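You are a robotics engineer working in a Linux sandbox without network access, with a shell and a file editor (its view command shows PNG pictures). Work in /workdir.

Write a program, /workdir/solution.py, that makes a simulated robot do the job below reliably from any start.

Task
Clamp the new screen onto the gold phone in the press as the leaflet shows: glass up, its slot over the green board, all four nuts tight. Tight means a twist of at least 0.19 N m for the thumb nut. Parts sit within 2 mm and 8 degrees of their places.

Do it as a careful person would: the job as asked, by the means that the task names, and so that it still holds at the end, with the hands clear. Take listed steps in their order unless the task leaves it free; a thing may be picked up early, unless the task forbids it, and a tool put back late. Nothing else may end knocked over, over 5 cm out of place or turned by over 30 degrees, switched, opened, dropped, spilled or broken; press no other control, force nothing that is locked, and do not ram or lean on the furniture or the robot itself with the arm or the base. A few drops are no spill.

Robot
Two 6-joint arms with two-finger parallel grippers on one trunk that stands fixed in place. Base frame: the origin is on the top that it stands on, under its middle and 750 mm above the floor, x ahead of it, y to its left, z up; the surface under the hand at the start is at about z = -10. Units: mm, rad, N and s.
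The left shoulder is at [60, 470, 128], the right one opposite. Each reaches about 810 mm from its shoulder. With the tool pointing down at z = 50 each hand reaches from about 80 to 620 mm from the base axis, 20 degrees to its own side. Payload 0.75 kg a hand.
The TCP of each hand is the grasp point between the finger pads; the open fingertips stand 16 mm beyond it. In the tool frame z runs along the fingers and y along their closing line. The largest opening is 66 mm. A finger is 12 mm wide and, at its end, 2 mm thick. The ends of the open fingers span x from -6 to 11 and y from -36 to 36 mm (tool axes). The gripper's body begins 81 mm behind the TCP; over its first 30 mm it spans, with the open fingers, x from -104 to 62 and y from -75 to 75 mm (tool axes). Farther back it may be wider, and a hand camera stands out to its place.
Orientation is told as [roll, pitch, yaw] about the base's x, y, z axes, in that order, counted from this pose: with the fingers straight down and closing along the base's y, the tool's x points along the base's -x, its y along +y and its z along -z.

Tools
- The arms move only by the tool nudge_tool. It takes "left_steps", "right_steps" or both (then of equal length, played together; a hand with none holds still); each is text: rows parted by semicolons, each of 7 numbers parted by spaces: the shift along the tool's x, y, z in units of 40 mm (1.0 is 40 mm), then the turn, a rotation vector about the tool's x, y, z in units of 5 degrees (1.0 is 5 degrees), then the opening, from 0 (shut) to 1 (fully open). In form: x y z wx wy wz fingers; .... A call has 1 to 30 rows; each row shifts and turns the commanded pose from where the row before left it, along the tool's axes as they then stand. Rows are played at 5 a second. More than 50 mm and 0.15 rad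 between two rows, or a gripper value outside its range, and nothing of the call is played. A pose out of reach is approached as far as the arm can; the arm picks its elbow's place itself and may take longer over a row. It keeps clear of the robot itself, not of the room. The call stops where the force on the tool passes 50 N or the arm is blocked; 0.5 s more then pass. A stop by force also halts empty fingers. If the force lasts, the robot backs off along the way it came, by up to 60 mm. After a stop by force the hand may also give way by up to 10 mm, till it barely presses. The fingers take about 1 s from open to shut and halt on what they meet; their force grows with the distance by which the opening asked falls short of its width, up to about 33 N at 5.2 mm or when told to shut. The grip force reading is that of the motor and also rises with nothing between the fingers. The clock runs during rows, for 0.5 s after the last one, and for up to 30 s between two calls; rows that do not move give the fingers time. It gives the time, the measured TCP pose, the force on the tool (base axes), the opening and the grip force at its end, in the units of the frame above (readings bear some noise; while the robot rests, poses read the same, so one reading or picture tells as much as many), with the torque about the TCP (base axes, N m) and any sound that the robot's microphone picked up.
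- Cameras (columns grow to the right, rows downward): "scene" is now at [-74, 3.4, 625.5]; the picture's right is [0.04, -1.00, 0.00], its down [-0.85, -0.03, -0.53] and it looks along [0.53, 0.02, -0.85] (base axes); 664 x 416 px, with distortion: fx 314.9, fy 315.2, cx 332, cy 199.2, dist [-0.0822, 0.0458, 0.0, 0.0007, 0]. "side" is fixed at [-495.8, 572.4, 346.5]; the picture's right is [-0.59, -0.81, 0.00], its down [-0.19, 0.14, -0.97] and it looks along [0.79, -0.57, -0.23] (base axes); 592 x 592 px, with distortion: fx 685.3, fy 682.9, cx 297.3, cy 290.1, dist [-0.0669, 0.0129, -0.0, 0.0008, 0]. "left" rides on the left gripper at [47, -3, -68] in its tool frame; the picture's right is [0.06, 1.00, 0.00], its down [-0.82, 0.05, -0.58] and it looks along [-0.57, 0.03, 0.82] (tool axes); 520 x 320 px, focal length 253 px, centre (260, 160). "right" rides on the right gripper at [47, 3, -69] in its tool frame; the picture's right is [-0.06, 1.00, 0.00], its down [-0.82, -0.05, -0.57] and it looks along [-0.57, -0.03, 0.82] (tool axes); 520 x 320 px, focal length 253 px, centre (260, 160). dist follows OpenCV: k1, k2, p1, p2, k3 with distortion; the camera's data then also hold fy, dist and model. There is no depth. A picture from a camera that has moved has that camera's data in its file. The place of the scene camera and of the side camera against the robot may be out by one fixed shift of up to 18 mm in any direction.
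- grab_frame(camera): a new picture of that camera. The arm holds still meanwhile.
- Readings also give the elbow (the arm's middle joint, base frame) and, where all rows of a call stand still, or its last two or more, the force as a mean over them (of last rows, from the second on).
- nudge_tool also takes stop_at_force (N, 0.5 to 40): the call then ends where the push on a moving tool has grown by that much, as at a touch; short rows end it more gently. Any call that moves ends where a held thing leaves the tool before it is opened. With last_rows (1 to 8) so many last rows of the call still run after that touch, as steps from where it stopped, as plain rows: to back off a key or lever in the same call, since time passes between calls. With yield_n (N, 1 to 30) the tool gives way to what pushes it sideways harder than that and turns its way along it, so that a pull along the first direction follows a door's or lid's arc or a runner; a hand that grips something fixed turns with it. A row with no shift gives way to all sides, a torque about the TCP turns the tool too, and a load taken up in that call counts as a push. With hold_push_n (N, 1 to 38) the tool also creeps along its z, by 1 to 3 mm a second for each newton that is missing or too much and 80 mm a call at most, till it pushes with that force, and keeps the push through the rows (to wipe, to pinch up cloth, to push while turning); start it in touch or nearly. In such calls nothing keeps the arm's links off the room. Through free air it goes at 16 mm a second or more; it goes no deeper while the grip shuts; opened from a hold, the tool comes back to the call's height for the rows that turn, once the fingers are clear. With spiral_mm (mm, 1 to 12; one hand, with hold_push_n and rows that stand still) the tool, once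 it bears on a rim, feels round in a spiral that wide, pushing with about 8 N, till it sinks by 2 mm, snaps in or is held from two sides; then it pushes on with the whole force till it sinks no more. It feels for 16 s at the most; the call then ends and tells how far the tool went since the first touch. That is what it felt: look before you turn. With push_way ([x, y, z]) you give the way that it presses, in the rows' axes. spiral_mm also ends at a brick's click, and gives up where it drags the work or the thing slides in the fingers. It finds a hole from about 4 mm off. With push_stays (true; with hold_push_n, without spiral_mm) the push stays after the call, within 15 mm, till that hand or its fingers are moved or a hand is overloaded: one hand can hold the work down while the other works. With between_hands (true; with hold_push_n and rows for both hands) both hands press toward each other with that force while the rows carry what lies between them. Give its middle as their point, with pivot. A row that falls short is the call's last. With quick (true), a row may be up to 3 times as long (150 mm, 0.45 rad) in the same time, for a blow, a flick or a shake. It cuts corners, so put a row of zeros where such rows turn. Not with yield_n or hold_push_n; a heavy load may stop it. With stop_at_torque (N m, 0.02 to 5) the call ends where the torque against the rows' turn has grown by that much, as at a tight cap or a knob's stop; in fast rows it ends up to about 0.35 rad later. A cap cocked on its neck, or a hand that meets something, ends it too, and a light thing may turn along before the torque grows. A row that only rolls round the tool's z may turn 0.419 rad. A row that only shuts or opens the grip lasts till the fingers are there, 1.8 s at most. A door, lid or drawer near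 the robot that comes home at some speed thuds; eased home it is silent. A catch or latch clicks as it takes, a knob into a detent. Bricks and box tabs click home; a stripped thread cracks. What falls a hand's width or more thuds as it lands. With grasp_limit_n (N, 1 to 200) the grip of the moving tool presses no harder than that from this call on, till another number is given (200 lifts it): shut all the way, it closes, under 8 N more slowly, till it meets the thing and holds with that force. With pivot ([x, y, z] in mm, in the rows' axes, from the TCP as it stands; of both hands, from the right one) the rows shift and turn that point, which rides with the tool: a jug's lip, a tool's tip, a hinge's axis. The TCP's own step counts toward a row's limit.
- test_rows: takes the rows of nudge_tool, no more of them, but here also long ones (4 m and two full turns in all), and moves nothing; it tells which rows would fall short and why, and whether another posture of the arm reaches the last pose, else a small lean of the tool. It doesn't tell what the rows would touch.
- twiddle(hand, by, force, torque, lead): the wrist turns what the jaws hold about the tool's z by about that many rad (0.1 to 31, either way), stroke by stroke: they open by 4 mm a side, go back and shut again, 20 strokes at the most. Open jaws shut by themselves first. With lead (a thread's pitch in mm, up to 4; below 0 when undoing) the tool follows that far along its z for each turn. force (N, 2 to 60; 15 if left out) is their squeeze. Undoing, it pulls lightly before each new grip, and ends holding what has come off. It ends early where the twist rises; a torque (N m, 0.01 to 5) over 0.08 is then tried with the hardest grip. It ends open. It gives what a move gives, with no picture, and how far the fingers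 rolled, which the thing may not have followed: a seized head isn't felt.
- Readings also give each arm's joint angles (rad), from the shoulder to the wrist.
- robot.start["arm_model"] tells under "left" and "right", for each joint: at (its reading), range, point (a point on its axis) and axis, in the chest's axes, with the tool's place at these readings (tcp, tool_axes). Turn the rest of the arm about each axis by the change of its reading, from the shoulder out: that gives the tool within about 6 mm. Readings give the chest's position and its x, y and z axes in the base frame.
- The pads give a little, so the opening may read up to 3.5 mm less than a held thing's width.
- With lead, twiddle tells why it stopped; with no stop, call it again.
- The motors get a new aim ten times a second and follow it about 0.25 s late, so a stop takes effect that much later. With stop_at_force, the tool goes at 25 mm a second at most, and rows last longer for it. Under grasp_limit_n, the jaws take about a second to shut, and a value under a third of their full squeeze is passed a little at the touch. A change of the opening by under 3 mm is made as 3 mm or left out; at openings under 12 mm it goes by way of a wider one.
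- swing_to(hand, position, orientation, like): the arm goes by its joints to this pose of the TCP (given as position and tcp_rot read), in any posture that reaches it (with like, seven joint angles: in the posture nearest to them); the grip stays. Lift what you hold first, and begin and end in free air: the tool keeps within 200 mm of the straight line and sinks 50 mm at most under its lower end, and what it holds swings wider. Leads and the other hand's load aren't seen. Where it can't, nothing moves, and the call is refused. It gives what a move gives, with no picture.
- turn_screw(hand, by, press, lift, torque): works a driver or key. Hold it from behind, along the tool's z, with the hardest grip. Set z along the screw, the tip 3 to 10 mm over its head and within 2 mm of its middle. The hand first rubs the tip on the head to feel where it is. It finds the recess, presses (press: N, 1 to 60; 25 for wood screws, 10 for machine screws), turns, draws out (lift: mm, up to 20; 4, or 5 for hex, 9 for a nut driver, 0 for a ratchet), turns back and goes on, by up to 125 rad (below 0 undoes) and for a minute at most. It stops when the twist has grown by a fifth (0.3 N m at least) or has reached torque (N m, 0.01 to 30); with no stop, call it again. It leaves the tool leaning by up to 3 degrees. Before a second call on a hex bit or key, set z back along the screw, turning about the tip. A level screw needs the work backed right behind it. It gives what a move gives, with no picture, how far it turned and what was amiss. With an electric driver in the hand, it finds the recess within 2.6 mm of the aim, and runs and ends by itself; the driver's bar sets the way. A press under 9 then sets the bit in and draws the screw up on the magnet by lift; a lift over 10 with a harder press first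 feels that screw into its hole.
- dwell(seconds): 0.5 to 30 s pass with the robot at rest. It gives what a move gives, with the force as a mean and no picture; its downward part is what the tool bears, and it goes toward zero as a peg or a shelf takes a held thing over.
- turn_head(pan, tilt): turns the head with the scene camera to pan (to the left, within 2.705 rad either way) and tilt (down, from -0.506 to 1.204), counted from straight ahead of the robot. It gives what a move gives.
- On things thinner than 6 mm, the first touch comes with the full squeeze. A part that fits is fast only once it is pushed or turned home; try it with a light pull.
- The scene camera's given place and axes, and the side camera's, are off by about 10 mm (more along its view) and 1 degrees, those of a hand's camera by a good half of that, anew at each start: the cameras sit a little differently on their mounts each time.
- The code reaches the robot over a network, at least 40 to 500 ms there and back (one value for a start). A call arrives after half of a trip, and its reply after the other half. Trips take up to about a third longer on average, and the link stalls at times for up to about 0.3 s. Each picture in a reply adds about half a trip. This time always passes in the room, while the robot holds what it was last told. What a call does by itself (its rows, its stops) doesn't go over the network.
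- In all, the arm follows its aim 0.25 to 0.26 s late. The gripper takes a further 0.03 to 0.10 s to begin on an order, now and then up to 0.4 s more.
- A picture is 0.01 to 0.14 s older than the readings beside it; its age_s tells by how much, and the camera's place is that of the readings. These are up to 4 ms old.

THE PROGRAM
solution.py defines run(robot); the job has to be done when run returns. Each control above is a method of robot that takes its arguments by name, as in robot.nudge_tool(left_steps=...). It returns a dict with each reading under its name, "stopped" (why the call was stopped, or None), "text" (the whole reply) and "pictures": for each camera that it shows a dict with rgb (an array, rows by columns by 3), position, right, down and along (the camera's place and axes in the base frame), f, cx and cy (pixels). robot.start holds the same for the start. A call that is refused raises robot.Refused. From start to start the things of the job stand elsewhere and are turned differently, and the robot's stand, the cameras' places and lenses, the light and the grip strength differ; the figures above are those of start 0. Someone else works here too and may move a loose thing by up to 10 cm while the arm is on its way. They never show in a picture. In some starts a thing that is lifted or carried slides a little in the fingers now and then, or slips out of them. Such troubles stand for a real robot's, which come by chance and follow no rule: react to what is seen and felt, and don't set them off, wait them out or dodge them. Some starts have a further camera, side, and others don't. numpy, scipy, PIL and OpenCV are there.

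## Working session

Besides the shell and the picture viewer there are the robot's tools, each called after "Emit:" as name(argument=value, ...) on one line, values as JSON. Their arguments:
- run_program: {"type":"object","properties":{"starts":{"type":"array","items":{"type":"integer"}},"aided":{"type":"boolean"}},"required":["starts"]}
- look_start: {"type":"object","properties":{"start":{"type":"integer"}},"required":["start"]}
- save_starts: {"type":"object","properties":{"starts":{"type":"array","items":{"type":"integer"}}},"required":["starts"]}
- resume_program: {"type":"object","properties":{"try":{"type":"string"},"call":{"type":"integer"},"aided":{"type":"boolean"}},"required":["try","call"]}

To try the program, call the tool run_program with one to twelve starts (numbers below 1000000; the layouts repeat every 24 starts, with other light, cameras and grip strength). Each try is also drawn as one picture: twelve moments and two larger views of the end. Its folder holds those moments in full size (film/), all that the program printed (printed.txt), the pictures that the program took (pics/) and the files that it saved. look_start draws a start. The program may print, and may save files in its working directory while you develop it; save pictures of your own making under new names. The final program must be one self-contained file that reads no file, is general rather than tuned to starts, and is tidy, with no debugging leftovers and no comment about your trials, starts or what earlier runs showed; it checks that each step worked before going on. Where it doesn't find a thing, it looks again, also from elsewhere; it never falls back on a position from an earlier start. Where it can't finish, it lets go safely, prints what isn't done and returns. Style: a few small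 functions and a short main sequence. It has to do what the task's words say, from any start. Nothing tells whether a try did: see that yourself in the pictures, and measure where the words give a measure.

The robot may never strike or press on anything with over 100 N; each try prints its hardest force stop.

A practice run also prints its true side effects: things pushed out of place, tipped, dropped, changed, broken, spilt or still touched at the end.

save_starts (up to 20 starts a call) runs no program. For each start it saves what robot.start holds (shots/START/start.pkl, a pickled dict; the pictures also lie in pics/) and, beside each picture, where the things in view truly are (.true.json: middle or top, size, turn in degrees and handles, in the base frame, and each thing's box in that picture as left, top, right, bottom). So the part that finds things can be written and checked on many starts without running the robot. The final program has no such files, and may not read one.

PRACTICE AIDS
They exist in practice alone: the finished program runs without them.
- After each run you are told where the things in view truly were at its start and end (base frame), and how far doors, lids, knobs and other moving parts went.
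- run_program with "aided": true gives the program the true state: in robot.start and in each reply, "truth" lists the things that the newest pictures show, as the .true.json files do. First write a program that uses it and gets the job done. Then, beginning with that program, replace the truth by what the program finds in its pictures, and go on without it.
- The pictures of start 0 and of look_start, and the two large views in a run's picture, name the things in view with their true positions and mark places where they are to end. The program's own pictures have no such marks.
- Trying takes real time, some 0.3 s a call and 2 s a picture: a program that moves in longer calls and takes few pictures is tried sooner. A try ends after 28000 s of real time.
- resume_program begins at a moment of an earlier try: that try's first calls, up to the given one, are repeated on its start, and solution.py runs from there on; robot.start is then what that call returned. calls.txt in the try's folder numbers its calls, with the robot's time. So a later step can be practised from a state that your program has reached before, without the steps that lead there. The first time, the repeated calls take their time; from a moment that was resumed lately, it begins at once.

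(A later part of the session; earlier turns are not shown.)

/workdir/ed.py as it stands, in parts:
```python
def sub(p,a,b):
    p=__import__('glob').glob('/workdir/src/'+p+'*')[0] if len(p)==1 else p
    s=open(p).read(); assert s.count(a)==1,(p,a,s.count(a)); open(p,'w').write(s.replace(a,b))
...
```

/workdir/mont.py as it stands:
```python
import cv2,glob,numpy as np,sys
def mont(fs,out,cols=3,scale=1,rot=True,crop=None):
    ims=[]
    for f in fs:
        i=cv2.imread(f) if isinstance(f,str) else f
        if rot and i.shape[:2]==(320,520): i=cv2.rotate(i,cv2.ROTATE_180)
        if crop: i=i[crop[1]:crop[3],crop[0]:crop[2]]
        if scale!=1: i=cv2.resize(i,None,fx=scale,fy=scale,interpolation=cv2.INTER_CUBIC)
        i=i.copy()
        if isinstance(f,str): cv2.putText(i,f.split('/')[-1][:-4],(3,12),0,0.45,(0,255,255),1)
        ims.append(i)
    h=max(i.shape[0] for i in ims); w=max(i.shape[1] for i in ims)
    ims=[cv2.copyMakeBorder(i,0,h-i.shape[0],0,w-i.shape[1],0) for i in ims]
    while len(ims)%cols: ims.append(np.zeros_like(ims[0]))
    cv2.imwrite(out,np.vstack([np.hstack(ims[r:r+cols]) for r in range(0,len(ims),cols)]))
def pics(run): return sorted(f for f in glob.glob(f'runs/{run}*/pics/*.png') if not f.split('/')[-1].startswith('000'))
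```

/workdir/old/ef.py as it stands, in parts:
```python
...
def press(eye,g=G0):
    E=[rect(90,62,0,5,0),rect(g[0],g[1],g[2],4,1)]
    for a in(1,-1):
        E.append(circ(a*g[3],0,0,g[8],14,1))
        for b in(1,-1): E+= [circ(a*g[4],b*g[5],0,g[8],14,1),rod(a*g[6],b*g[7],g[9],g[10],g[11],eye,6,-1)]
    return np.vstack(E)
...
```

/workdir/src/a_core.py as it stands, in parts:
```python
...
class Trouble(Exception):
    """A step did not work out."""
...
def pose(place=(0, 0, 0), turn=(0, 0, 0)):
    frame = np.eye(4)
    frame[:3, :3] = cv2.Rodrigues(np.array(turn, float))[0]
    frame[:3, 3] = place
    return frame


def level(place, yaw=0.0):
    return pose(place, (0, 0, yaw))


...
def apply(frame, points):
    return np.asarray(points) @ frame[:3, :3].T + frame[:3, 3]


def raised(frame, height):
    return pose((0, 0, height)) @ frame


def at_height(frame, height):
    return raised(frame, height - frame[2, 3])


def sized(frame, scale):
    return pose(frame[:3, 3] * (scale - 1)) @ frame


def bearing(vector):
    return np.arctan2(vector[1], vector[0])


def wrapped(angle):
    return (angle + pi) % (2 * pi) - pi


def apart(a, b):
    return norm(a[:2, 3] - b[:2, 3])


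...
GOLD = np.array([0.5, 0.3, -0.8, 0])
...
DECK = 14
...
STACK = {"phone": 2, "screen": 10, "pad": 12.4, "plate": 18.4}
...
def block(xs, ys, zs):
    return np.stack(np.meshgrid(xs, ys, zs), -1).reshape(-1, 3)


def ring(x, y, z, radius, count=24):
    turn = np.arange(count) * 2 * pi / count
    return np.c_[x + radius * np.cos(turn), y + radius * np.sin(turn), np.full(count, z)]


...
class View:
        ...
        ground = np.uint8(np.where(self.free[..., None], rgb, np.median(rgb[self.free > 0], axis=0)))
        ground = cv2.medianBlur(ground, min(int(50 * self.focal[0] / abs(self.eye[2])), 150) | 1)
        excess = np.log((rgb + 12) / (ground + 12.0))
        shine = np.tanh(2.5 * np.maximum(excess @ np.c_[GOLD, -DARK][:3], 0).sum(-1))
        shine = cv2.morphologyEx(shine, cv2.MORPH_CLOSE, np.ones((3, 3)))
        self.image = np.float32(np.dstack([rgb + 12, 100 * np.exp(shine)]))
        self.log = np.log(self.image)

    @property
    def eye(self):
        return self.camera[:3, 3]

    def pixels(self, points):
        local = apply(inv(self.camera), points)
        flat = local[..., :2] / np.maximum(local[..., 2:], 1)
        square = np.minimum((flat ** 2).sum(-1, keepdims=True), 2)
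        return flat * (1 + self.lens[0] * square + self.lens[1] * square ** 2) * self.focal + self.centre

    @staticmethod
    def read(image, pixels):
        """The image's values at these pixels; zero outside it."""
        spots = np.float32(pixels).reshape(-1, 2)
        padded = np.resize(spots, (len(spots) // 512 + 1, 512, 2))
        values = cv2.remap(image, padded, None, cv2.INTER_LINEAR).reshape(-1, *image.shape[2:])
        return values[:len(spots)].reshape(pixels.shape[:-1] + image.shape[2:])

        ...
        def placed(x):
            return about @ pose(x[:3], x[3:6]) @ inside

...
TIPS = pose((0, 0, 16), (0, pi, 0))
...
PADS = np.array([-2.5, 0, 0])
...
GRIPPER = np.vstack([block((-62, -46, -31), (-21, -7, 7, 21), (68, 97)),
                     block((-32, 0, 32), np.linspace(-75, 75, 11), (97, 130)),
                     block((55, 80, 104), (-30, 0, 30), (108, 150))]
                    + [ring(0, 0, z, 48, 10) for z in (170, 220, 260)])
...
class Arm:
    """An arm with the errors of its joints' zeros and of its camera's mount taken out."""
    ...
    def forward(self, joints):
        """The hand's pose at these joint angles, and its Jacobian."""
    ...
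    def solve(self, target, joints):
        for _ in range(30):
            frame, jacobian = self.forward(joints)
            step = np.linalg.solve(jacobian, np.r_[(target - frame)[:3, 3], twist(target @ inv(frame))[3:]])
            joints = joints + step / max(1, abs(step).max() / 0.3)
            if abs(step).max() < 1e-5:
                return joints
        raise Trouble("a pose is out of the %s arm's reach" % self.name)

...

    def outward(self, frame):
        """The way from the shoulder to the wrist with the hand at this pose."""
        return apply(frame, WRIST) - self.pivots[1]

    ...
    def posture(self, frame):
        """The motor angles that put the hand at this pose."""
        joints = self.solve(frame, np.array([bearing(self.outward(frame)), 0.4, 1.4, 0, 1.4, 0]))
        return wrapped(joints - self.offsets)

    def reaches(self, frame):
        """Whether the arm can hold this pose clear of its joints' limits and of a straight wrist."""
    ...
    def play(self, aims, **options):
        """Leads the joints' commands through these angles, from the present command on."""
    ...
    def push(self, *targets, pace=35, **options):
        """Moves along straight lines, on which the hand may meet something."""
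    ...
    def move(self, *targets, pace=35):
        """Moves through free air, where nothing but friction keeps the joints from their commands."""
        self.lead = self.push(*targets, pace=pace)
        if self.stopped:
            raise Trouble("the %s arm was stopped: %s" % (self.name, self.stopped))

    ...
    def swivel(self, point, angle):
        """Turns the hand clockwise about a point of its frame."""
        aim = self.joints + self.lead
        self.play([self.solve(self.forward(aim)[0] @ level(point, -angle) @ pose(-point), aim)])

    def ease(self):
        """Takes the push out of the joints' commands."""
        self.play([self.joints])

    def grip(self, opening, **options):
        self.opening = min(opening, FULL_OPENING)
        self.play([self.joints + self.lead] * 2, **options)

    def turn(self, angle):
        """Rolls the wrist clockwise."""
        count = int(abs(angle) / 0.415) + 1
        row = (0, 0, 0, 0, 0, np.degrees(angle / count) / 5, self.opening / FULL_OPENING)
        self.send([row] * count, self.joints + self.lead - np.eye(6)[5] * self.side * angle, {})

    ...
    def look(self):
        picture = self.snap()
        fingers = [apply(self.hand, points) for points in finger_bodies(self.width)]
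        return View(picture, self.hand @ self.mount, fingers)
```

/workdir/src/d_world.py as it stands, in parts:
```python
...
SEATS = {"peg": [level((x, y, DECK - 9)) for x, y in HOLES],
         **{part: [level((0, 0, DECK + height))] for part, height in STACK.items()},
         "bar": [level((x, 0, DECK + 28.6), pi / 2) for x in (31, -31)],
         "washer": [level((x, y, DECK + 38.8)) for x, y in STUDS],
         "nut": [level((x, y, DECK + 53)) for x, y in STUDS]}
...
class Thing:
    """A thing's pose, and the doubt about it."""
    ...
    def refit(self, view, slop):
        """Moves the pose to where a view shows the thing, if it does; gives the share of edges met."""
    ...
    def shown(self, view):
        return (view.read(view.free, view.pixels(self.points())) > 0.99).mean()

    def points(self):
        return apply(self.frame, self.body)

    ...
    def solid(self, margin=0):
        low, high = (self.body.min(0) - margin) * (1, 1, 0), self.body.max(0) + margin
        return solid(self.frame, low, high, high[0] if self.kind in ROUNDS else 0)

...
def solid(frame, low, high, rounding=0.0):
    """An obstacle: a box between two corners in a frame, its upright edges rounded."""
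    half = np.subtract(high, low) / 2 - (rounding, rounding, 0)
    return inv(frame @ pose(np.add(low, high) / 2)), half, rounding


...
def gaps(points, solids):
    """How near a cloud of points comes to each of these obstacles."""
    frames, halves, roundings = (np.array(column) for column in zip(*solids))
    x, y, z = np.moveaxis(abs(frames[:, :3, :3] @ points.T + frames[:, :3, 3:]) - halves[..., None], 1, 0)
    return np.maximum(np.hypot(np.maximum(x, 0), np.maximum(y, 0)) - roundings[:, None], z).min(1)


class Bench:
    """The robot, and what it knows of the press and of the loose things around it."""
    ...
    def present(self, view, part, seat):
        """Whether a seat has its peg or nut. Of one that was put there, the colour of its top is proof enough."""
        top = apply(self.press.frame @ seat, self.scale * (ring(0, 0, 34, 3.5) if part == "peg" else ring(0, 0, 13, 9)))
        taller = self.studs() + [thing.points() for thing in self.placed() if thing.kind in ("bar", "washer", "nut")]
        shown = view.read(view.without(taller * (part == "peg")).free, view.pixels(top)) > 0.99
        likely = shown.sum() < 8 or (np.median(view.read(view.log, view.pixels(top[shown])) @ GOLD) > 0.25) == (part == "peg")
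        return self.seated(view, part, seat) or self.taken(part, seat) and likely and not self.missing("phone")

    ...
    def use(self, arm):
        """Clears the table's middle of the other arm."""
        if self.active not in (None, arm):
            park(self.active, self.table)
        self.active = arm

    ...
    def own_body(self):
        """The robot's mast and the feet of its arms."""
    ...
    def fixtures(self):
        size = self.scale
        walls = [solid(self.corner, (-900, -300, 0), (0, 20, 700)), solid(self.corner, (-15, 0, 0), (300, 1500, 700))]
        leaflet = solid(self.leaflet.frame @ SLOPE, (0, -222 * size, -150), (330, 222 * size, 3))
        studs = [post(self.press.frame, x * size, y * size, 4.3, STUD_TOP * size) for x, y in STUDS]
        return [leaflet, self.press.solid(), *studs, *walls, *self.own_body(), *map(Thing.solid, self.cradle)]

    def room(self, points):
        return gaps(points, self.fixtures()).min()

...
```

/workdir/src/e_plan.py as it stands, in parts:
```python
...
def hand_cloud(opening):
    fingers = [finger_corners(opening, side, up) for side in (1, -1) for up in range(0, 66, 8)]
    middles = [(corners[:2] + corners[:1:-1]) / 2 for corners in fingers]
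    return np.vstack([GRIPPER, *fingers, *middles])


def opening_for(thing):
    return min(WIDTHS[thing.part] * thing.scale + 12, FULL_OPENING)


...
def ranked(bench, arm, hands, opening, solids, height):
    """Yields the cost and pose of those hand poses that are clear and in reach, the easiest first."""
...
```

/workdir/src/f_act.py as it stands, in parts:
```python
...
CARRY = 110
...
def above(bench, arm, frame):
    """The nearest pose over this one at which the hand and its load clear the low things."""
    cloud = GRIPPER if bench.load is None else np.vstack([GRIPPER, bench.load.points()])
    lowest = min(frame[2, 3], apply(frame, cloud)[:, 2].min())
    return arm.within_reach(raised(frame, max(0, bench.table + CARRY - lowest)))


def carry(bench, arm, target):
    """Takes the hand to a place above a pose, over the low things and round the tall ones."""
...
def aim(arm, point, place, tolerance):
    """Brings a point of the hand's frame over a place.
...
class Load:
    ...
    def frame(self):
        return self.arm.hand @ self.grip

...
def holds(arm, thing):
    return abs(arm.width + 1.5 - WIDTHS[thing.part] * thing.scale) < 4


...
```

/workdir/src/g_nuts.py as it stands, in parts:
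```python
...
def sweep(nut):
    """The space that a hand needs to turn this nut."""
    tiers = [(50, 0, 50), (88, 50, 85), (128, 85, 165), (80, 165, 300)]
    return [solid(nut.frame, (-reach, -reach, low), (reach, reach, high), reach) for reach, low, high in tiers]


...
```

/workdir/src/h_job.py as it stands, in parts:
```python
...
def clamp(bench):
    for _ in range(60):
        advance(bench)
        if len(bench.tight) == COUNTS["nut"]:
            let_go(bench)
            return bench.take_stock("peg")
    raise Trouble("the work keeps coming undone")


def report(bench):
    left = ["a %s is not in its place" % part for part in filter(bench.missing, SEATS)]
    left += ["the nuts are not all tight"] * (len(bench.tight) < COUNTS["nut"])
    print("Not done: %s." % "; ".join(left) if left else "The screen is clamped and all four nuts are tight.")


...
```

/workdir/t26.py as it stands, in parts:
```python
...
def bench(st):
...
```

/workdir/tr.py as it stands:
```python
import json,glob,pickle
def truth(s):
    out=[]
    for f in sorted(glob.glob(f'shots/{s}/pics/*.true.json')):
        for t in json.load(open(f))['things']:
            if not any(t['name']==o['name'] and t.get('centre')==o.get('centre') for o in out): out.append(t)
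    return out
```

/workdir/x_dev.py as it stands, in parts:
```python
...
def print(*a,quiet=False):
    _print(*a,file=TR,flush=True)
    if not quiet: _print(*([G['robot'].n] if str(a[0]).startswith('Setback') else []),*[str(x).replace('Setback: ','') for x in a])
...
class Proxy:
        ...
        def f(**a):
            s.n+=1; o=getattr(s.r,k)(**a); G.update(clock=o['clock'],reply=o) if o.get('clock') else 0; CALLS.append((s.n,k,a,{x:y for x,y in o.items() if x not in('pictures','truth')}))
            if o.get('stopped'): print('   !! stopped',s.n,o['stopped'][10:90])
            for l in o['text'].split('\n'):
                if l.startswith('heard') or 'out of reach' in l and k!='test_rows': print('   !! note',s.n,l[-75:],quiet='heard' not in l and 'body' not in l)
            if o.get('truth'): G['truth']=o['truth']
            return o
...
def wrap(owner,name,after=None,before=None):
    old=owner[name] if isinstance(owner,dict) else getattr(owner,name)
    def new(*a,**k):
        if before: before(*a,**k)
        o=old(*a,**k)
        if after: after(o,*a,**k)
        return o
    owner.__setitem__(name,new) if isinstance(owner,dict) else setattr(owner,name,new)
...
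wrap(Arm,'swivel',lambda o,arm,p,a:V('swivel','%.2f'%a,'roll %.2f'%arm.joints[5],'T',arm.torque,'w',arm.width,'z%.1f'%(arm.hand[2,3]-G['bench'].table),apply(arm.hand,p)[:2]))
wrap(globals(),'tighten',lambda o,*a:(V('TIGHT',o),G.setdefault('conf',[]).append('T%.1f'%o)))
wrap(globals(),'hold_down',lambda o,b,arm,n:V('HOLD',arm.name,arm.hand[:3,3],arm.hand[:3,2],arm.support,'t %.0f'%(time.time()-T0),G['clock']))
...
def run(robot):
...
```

```bash
cd /workdir; ls runs | tail -30
```

```text
029_start4
029_start6
029_start7
029_start8
029_start9
030_start1
031_start1
032_start1
033_start1
034_start1
034_start10
034_start11
034_start6
034_start8
034_start9
035_start1
036_start1
037_start2
038_start0
038_start13
038_start14
038_start15
038_start16
038_start17
038_start19
038_start2
038_start20
038_start21
038_start23
038_start3
```

```bash
cd /workdir && cat > t50.py <<'EOF'
# hold-down planning with swap of roles
from t26 import *
import t_load
rng=np.random.default_rng(1)
for st in range(24):
  o=[]
  for k in range(3):
    b=bench(st); b.seen=[t for t in b.seen if t.kind=='tray'][:k==0]; b.fitted=[(p,sized(s,b.scale)) for p in SEATS for s in SEATS[p]]; F=b.press.frame
    while k:
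        a=rng.uniform(0,7); b.press.frame=F@level(np.array([np.cos(a),np.sin(a),0])*rng.uniform(40,100),rng.uniform(-.5,.5))
        if gaps(b.press.points(),b.fixtures()[:1]+b.own_body()).min()>5: break
    r=''
    for nut in [t for t in b.placed() if t.kind=='nut']:
      A=sorted(b.arms,key=lambda a:norm(a.outward(nut.frame))); q=''
      for turner,arm in (A,A[::-1]):
        corners = apply(b.press.frame, block((-77, 77), (-46, 46), DECK + 10) * b.scale)
        hands = [pose(corner, (tilt * np.cos(way), tilt * np.sin(way), 0)) @ level((0, 0, 0), yaw) for corner, tilt, way, yaw in product(corners, (0.4, 0.65, 0.85), np.arange(12) * pi / 6, np.arange(8) * pi / 4)]
        solids = b.solids() + [thing.solid() for thing in b.placed() if thing.kind in STACK]
        c=next(ranked(b,arm,hands,0,solids+sweep(nut),CARRY),[99])[0]
        T=level(nut.frame[:3,3]-(0,0,8),bearing(turner.outward(nut.frame))); room=min(gaps(apply(T@level((0,0,0),y),hand_cloud(40)),b.fixtures()[:1]+b.own_body()).min() for y in np.linspace(-2.7,2.7,20))
        ok=turner.reaches(raised(T,30))
        q+='%s%d%s%s[%d]/'%(turner.name[0],c,'' if ok else '!',('(%d)'%room)*int(room<8),norm(turner.outward(T)))
        if ok and c<99 and room>=8: break
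      if q.count('/')>1 or c>8: r+=' '+q
    if r: o.append('k%d(%d,%d)'%(k,*b.press.frame[:2,3])+r)
  if o: print(st,' | '.join(o))
EOF
time python t50.py
```

```text
0 k1(263,108) l99[488]/r2![599]/
1 k0(211,-217) r3![278]/l1![765]/ | k1(270,-242) r10[397]/
3 k1(236,119) l8[456]/ | k2(201,127) l99[443]/r2[576]/
5 k0(168,-61) r3(-4)[477]/l3(-4)[513]/ r2(1)[423]/l3(0)[563]/ r99[472]/l2[559]/ | k1(161,-14) l2(-14)[471]/r3(-14)[516]/ r2(-17)[460]/l3(-16)[524]/
6 k2(232,-94) r8[486]/
8 k1(251,-58) r10[525]/
12 k1(267,-97) r10[508]/ | k2(209,-99) r99[477]/l2[582]/
13 k1(382,-20) r3![616]/l2![625]/
14 k0(280,-117) r99[490]/l2![623]/ | k2(231,-132) r99[451]/l3![625]/
15 k1(135,-26) r2(-25)[429]/l2(-15)[560]/ l2(-13)[467]/r3(-16)[526]/
16 k2(252,-67) r10[517]/
20 k1(175,-65) r3(0)[428]/l3(0)[558]/ r8[460]/ | k2(147,62) l5(-3)[484]/r3(-4)[505]/ l3(2)[400]/r2(2)[583]/ l99[478]/r3[533]/
21 k2(222,50) l99[524]/r2[543]/
23 k0(341,-26) r3![593]/l2![596]/ | k1(364,15) r2![597]/l3![616]/
real	1m15.379s
user	1m14.887s
sys	0m0.133s
```

```bash
cd /workdir && sed -e 's/block((-77, 77), (-46, 46), DECK + 10)/np.vstack([block((-77, 77), (-46, 46), DECK + 10), block((-80,80),(-24,24),DECK+10), block(0,(-50,50),DECK+10)])/; s/(0.4, 0.65, 0.85)/(0.4, 0.65, 0.85, 1.0)/; s/in range(24)/in range(24)/' t50.py > t51.py && time python t51.py
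```

```text
0 k1(263,108) l99[488]/r2![599]/
1 k0(211,-217) r3![278]/l1![765]/
3 k2(201,127) l99[443]/r2[576]/
5 k0(168,-61) r3(-4)[477]/l3(-4)[513]/ r2(1)[423]/l3(0)[563]/ r10[472]/ | k1(161,-14) l2(-14)[471]/r3(-14)[516]/ r2(-17)[460]/l3(-16)[524]/
13 k1(382,-20) r3![616]/l2![625]/
14 k2(231,-132) r25[451]/
15 k1(135,-26) r2(-25)[429]/l2(-15)[560]/ l2(-13)[467]/r3(-16)[526]/
20 k1(175,-65) r3(0)[428]/l3(0)[558]/ | k2(147,62) l5(-3)[484]/r3(-4)[505]/ l3(2)[400]/r2(2)[583]/ l99[478]/r3[533]/
23 k0(341,-26) r3![593]/l2![596]/ | k1(364,15) r2![597]/l3![616]/
real	3m45.743s
user	3m44.758s
sys	0m0.150s
```

```bash
cd /workdir && cp -r src src_ctx8 && cat > src/g_nuts.py <<'EOF'


# ---------------------------------------------------------------- turning the nuts

ROLL = 2.69
AXIS = (-0.7, 0, 0)
SNUG_HEIGHT, TIGHT_HEIGHT = DECK + 47.5, DECK + 44.5
TIGHT = {1: 0.34, 2: 0.3, 8: 0.23}  # the mean of so many rough readings, in N m, that shows a nut to be tight
HOLDS = np.vstack([block((-78, 78), (-46, -24, 24, 46), DECK + 10), block(0, (-50, 50), DECK + 10)])


def sweep(nut):
    """The space that a hand needs to turn this nut."""
    tiers = [(50, 0, 50), (88, 50, 85), (128, 85, 165), (80, 165, 300)]
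    return [solid(nut.frame, (-reach, -reach, low), (reach, reach, high), reach) for reach, low, high in tiers]


def hold_down(bench, arm, nuts):
    """Keeps the light press from turning, by a push on its deck clear of the next nuts, if there is room."""
    if bench.holder is arm and gaps(apply(arm.hand, hand_cloud(0)), sweep(nuts[0])).min() > -8:
        return True
    let_up(bench)
    choices = product(apply(bench.press.frame, HOLDS * bench.scale), (0.4, 0.65, 0.85, 1),
                      ring(0, 0, 0, 1, 12), np.arange(8) * pi / 4)
    hands = [pose(place, tilt * axis) @ level((0, 0, 0), yaw) for place, tilt, axis, yaw in choices]
    solids = bench.solids() + [thing.solid() for thing in bench.placed() if thing.kind in STACK]
    hand = next((hand for count in range(min(len(nuts), 3), 0, -1)
                 for cost, hand in ranked(bench, arm, hands, 0, sum(map(sweep, nuts[:count]), solids), CARRY)
                 if cost < 7 or count == 1), None)
    if hand is None:
        return False
    arm.opening = 0
    carry(bench, arm, hand)
    arm.move(raised(hand, 25))
    bench.holder, bench.active = arm, None
    arm.push(raised(hand, -10))
    arm.play([arm.joints + arm.lead] * 8, hold_push_n=12, push_stays=True,
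             push_way=(-(arm.hand @ inv(TIPS))[2, :3]).tolist())
    if arm.support < 7 or abs(arm.hand[2, 3] - bench.table - DECK) > 7:
        raise Trouble("the hand does not bear on the press")
    return True


def let_up(bench):
    arm, bench.holder = bench.holder, None
    if arm:
        bench.use(arm)
        arm.move(raised(arm.hand, 70))


class Spanner:
    """An open hand that is lowered round a nut, with the wrist's axis along its stud."""

    def __init__(self, bench, arm, nut):
        self.arm, self.nut, self.height = arm, nut, bench.table + TIGHT_HEIGHT * bench.scale
        target = level(nut.frame[:3, 3], bearing(arm.outward(nut.frame)))
        blocked = [roll for roll in np.linspace(-ROLL, ROLL, 55)
                   if gaps(apply(target @ level((0, 0, 0), roll), GRIPPER), bench.own_body()).min() < 18]
        self.first = min([ROLL] + [roll for roll in blocked if roll > 0.5])
        self.last = max([-ROLL] + [roll for roll in blocked if roll < -0.5])
        arm.opening = opening_for(nut)
        carry(bench, arm, target)
        arm.move(raised(target, 22))
        if not nut.refit(arm.look(), 8):
            raise Trouble("a nut is not where it was")
        aim(arm, AXIS, nut.frame[:3, 3], 1.5)
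        self.keep_height()

    def keep_height(self):
        if abs(self.arm.hand[2, 3] - self.height) > 2.5:
            self.arm.move(at_height(self.arm.hand, self.height))
            self.arm.ease()

    def regrip(self, point, force):
        """Takes the nut at this point of the hand's frame, the wrist wound back; gives the wrist's friction."""
        arm, nut = self.arm, self.nut
        arm.grip(opening_for(nut) + 2)
        self.keep_height()
        arm.turn(arm.roll - self.first)
        backward = arm.torque
        arm.turn(0.1)
        friction = (arm.torque - backward) / 2
        nut.refit(arm.look(), 4)
        aim(arm, point, nut.frame[:3, 3], 0.8)
        arm.grip(0, grasp_limit_n=force)
        return friction

    def check_grip(self):
        if self.arm.stopped or not holds(self.arm, self.nut):
            raise Trouble("the fingers lost a nut")

    def run_down(self, seat):
        """Spins the nut down to its washer with a light grip, and its seat along with it."""
        arm, nut = self.arm, self.nut
        drop = min(nut.scale, (self.first - self.last - 0.1) / 5)
        while seat[2, 3] > SNUG_HEIGHT * nut.scale:
            friction = self.regrip(AXIS, 8)
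            arm.turn(5 * drop)
            self.check_grip()
            nut.frame = raised(nut.frame, -drop)
            seat[2, 3] = seat[2, 3] - drop if arm.torque - friction < 0.15 else TIGHT_HEIGHT * nut.scale

    def tighten(self):
        """Turns the nut in ever shorter steps till it is tight; gives the angle that this took."""
        arm, twists, turned = self.arm, [0] * max(TIGHT), 0
        for _ in range(12):
            friction, step = self.regrip(PADS, 200), 0.2
            held = apply(arm.hand, PADS)
            while arm.roll > self.last + 0.6 and norm(apply(arm.hand, PADS) - held) < 3:
                arm.swivel(PADS, step)
                self.check_grip()
                twists.append(arm.torque - friction)
                turned += step
                if any(np.mean(twists[-count:]) > enough for count, enough in TIGHT.items()):
                    return turned
                step = np.clip(3 * (TIGHT[2] - twists[-1]), 0.14, 0.8)
        raise Trouble("a nut does not get tight")


def turn_next_nut(bench):
    """Turns a nut with one hand while the other holds the press.

    All nuts come down before any is tightened, so that the bars stay level. One nut's pull can
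    slacken another, so after a nut has turned far the others are tried again.
    """
    def arms(seat):
        return sorted(bench.arms, key=lambda arm: norm(arm.outward(bench.press.frame @ seat)))

    seats = [seat for part, seat in bench.fitted if part == "nut"]
    seats.sort(key=lambda seat: (arms(seat)[0] is not bench.active, apart(bench.press.frame @ seat, bench.active.hand)))
    high = [seat for seat in seats if seat[2, 3] > SNUG_HEIGHT * bench.scale]
    seat, *later = high or [seat for seat in seats if all(seat is not other for other in bench.tight)]
    for arm, other in (arms(seat), arms(seat)[::-1]):
        nuts = [Thing("nut", bench.scale, bench.press.frame @ each)
                for each in (seat, *later) if each is seat or arms(each)[0] is arm]
        if hold_down(bench, other, nuts):
            break
    else:
        raise Trouble("there is no room to hold the press")
    spanner = Spanner(bench, arm, nuts[0])
    if high:
        spanner.run_down(seat)
    else:
        bench.tight = bench.tight * int(spanner.tighten() < 1) + [seat]
    arm.grip(opening_for(nuts[0]))
    arm.move(above(bench, arm, arm.hand))
EOF
cat > p7.py <<'EOF'
from ed import *
sub('a','''    def outward(self, frame):''','''    @property
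    def roll(self):
        return self.side * self.joints[5]

    def outward(self, frame):''')
sub('d','''        top = apply(self.press.frame @ seat, self.scale * (ring(0, 0, 34, 3.5) if part == "peg" else ring(0, 0, 13, 9)))
''','''        top = ring(0, 0, 34, 3.5) if part == "peg" else ring(0, 0, 13, 9)
        top = apply(self.press.frame @ seat, self.scale * top)
''')
sub('d','''        likely = shown.sum() < 8 or (np.median(view.read(view.log, view.pixels(top[shown])) @ GOLD) > 0.25) == (part == "peg")
''','''        gold = view.read(view.log, view.pixels(top)) @ GOLD
        likely = shown.sum() < 8 or (np.median(gold[shown]) > 0.25) == (part == "peg")
''')
sub('x_dev.py',"wrap(globals(),'tighten',","wrap(Spanner,'tighten',")
EOF
python p7.py && ./dev "stop=99" && python -c "import solution" && cat ed.py
```

```text
1737 solution.py
def sub(p,a,b):
    p=__import__('glob').glob('/workdir/src/'+p+'*')[0] if len(p)==1 else p
    s=open(p).read(); assert s.count(a)==1,(p,a,s.count(a)); open(p,'w').write(s.replace(a,b))
def between(p,a,b,new):
    p=__import__('glob').glob('/workdir/src/'+p+'*')[0] if len(p)==1 else p
    s=open(p).read(); i=s.index(a); j=s.index(b,i+1) if b else len(s); open(p,'w').write(s[:i]+new+s[j:])
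```

```bash
cd /workdir && cat t_load.py && cat > t52.py <<'EOF'
# smoke test of the nut phase with a fake robot
from t26 import *
import t_load
g=Arm.forward.__globals__
def send(s,rows,aim,options):
    s.joints=aim.copy(); s.lead=np.zeros(6); s.width=max(s.opening,25); s.stopped=None; s.support=12*('hold_push_n' in options); N[0]+=1; s.torque=np.random.normal(0,.2)
    if 'hold_push_n' in options: s.joints=s.posture(at_height(s.hand,b.table+DECK))
N=[0]; Arm.send=send; Arm.snap=Arm.look=lambda s:None; Thing.refit=lambda *a:1; Bench.take_stock=lambda *a:print('stock')
for st in (1,5,14,23):
    b=bench(st); b.seen=[]; b.fitted=[(p,sized(s,b.scale)) for p in SEATS for s in SEATS[p]]; b.active=b.arms[0]; b.robot.Refused=KeyError; N[0]=0
    g['Bench']=lambda r:b; t0=time.time(); run(b.robot); g['Bench']=Bench; print(st,N,time.time()-t0)
EOF
python t52.py
```

```text
import glob
exec(''.join(open(f).read() for f in sorted(glob.glob('/workdir/src/*.py'))))
import pickle,time
from mont import mont
np.set_printoptions(suppress=True,precision=2,linewidth=170)
def draw(view,items,k=2,crop=None):
    o=cv2.resize(np.uint8(np.clip((view.image[...,:3]-12)/255,0,1)**.75*255*(.6+.4*view.free[...,None]))[...,::-1],None,fx=k,fy=k,interpolation=cv2.INTER_CUBIC)
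    for it in items:
        shape,T=it[:2]; col=it[2] if len(it)>2 else (0,255,0)
        for p in view.pixels(apply(T,shape(apply(inv(T),view.eye))[:,:3])):
            if abs(p).max()<5000: cv2.circle(o,(int((p[0]+.5)*k),int((p[1]+.5)*k)),1 if k>2 else 0,col,-1)
    return o
def scaled(kind,s):
    def f(eye):
        r=outline(kind,eye/s); r[:,:3]*=s; return r
    return f
import json
def loadpic(f):
    j=json.load(open(f[:-4]+'.json')); j['rgb']=cv2.imread(f)[...,::-1]; return j
def mkview(l):
    return View(l['pic'],l['hand']@l['mount'],[apply(l['hand'],p) for p in finger_bodies(l['width'])])
def rect(v,F,w,h,k=3,grid=20):
    X,Y=np.meshgrid(np.arange(-w,w,1/k),np.arange(h,-h,-1/k))
    im=np.uint8(np.clip(v.read(v.image[...,:3].copy(),v.pixels(apply(F,np.stack([X,Y,0*X],-1))))-12,0,255))[...,::-1].copy()
    for x in range(-(w//grid)*grid,w,grid):
        for y in range(-(h//grid)*grid,h,grid): cv2.circle(im,(int((x+w)*k),int((h-y)*k)),1+(x==0 and y==0),(255,0,0),-1)
    return im
Setback: a nut does not get tight.
stock
Stopping, since the work keeps coming undone.
Not done: the nuts are not all tight.
1 [2953] 15.499969244003296
Stopping, since the work keeps coming undone.
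Not done: the nuts are not all tight.
5 [3039] 66.51397252082825
Setback: a pose is out of the left arm's reach.
stock
Setback: a pose is out of the left arm's reach.
stock
Setback: a pose is out of the left arm's reach.
stock
Setback: a pose is out of the left arm's reach.
stock
Setback: a pose is out of the left arm's reach.
stock
Setback: a pose is out of the left arm's reach.
stock
Setback: a pose is out of the left arm's reach.
stock
Setback: a pose is out of the left arm's reach.
stock
Setback: a pose is out of the left arm's reach.
Stopping, since a step failed again and again.
Not done: the nuts are not all tight.
14 [127] 11.955286979675293
Stopping, since the work keeps coming undone.
Not done: the nuts are not all tight.
23 [3099] 18.485268115997314
```

```bash
cd /workdir && sed -e 's/for st in (1,5,14,23)/for st in (14,)/; s/run(b.robot)/[turn_next_nut(b) for _ in range(6)]/' t52.py > t53.py && python t53.py 2>&1 | tail -20
```

```text
Traceback (most recent call last):
  File "/workdir/t53.py", line 11, in <module>
    g['Bench']=lambda r:b; t0=time.time(); [turn_next_nut(b) for _ in range(6)]; g['Bench']=Bench; print(st,N,time.time()-t0)
                                            ~~~~~~~~~~~~~^^^
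  File "<string>", line 1541, in turn_next_nut
  File "<string>", line 1441, in hold_down
  File "<string>", line 527, in push
  File "<string>", line 486, in route
  File "<string>", line 445, in posture
  File "<string>", line 413, in solve
t_load.Trouble: a pose is out of the left arm's reach
```

```bash
cd /workdir && cat >> t53.py <<'EOF'
EOF
python - <<'EOF'
src=open('/workdir/t53.py').read()
import sys; sys.path.insert(0,'/workdir')
try: exec(src)
except Exception as e:
    tb=sys.exc_info()[2]
    while tb.tb_next:
        tb=tb.tb_next; f=tb.tb_frame
        if f.f_code.co_name=='hold_down': hand=f.f_locals['hand']; arm=f.f_locals['arm']
    print(hand,arm.posture(hand),norm(arm.outward(hand)),norm(arm.outward(raised(hand,-10))),f.f_locals['joints'])
    print(arm.solve(raised(hand,-10),arm.posture(hand)), arm.axes, arm.pivots, arm.zero)
EOF
```

```text
[[ -0.74  -0.15  -0.65 243.27]
 [ -0.15  -0.91   0.38 -48.21]
 [ -0.65   0.38   0.66  21.93]
 [  0.     0.     0.     1.  ]] [ 1.47  0.55  1.71 -1.2   0.71 -0.78] 440.6708481266954 439.95568246337183 [ 1.47  0.57  1.71 -1.23  0.71  5.54]
[ 1.47  0.57  1.71 -1.23  0.71 -0.74] [[ 0.    0.   -1.  ]
 [ 0.78  0.62  0.  ]
 [ 0.78  0.62  0.  ]
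 [-0.61  0.77 -0.17]
 [ 0.78  0.62 -0.  ]
 [ 0.01 -0.02  1.  ]] [[ 60.  470.   80. ]
 [ 60.  470.  128. ]
 [145.3 362.8 401.5]
 [268.  208.5 435.1]
 [329.4 131.3 451.9]
 [327.9 133.1 347.2]] [0.9  0.27 1.13 0.   1.76 0.89]
```

```bash
cd /workdir && cat > p8.py <<'EOF'
from ed import *
sub('a','        for _ in range(30):\n            frame, jacobian','        for _ in range(60):\n            frame, jacobian')
sub('a','''        return wrapped(joints - self.offsets)
''','''        if wrapped(joints[4]) < 0:
            joints = self.solve(frame, joints * (1, 1, 1, 1, -1, 1) + (0, 0, 0, pi, 0, pi))
        return wrapped(joints - self.offsets)
''')
EOF
python p8.py && sed -i 's/np.random.normal(0,.2)/(.5 if len(rows)<12 and s.opening==0 else 0)/; s/for st in (1,5,14,23)/for st in range(24)/' t52.py && python t52.py 2>&1 | grep -v stock | tr '\n' ' ' | sed 's/The screen is clamped and all four nuts are tight./ok/g'
```

```text
ok 0 [340] 5.169571876525879 ok 1 [300] 2.215834617614746 ok 2 [297] 5.467882394790649 ok 3 [337] 6.039363622665405 ok 4 [332] 4.758223056793213 ok 5 [270] 12.143006801605225 ok 6 [352] 4.978256464004517 ok 7 [331] 4.41591477394104 ok 8 [350] 4.9926276206970215 ok 9 [334] 4.192507266998291 ok 10 [351] 7.586192607879639 ok 11 [345] 4.67685866355896 ok 12 [352] 5.214324951171875 ok 13 [344] 7.4734907150268555 ok 14 [337] 7.546778440475464 ok 15 [339] 5.056562185287476 ok 16 [354] 5.323405027389526 ok 17 [342] 4.788262844085693 ok 18 [352] 4.963829755783081 ok 19 [350] 5.47502875328064 ok 20 [322] 9.754184484481812 ok 21 [342] 5.178724050521851 ok 22 [343] 5.152928590774536 ok 23 [345] 5.108380317687988 
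```

```bash
cd /workdir && ./dev "stop=99"
```

```text
1739 solution.py
```

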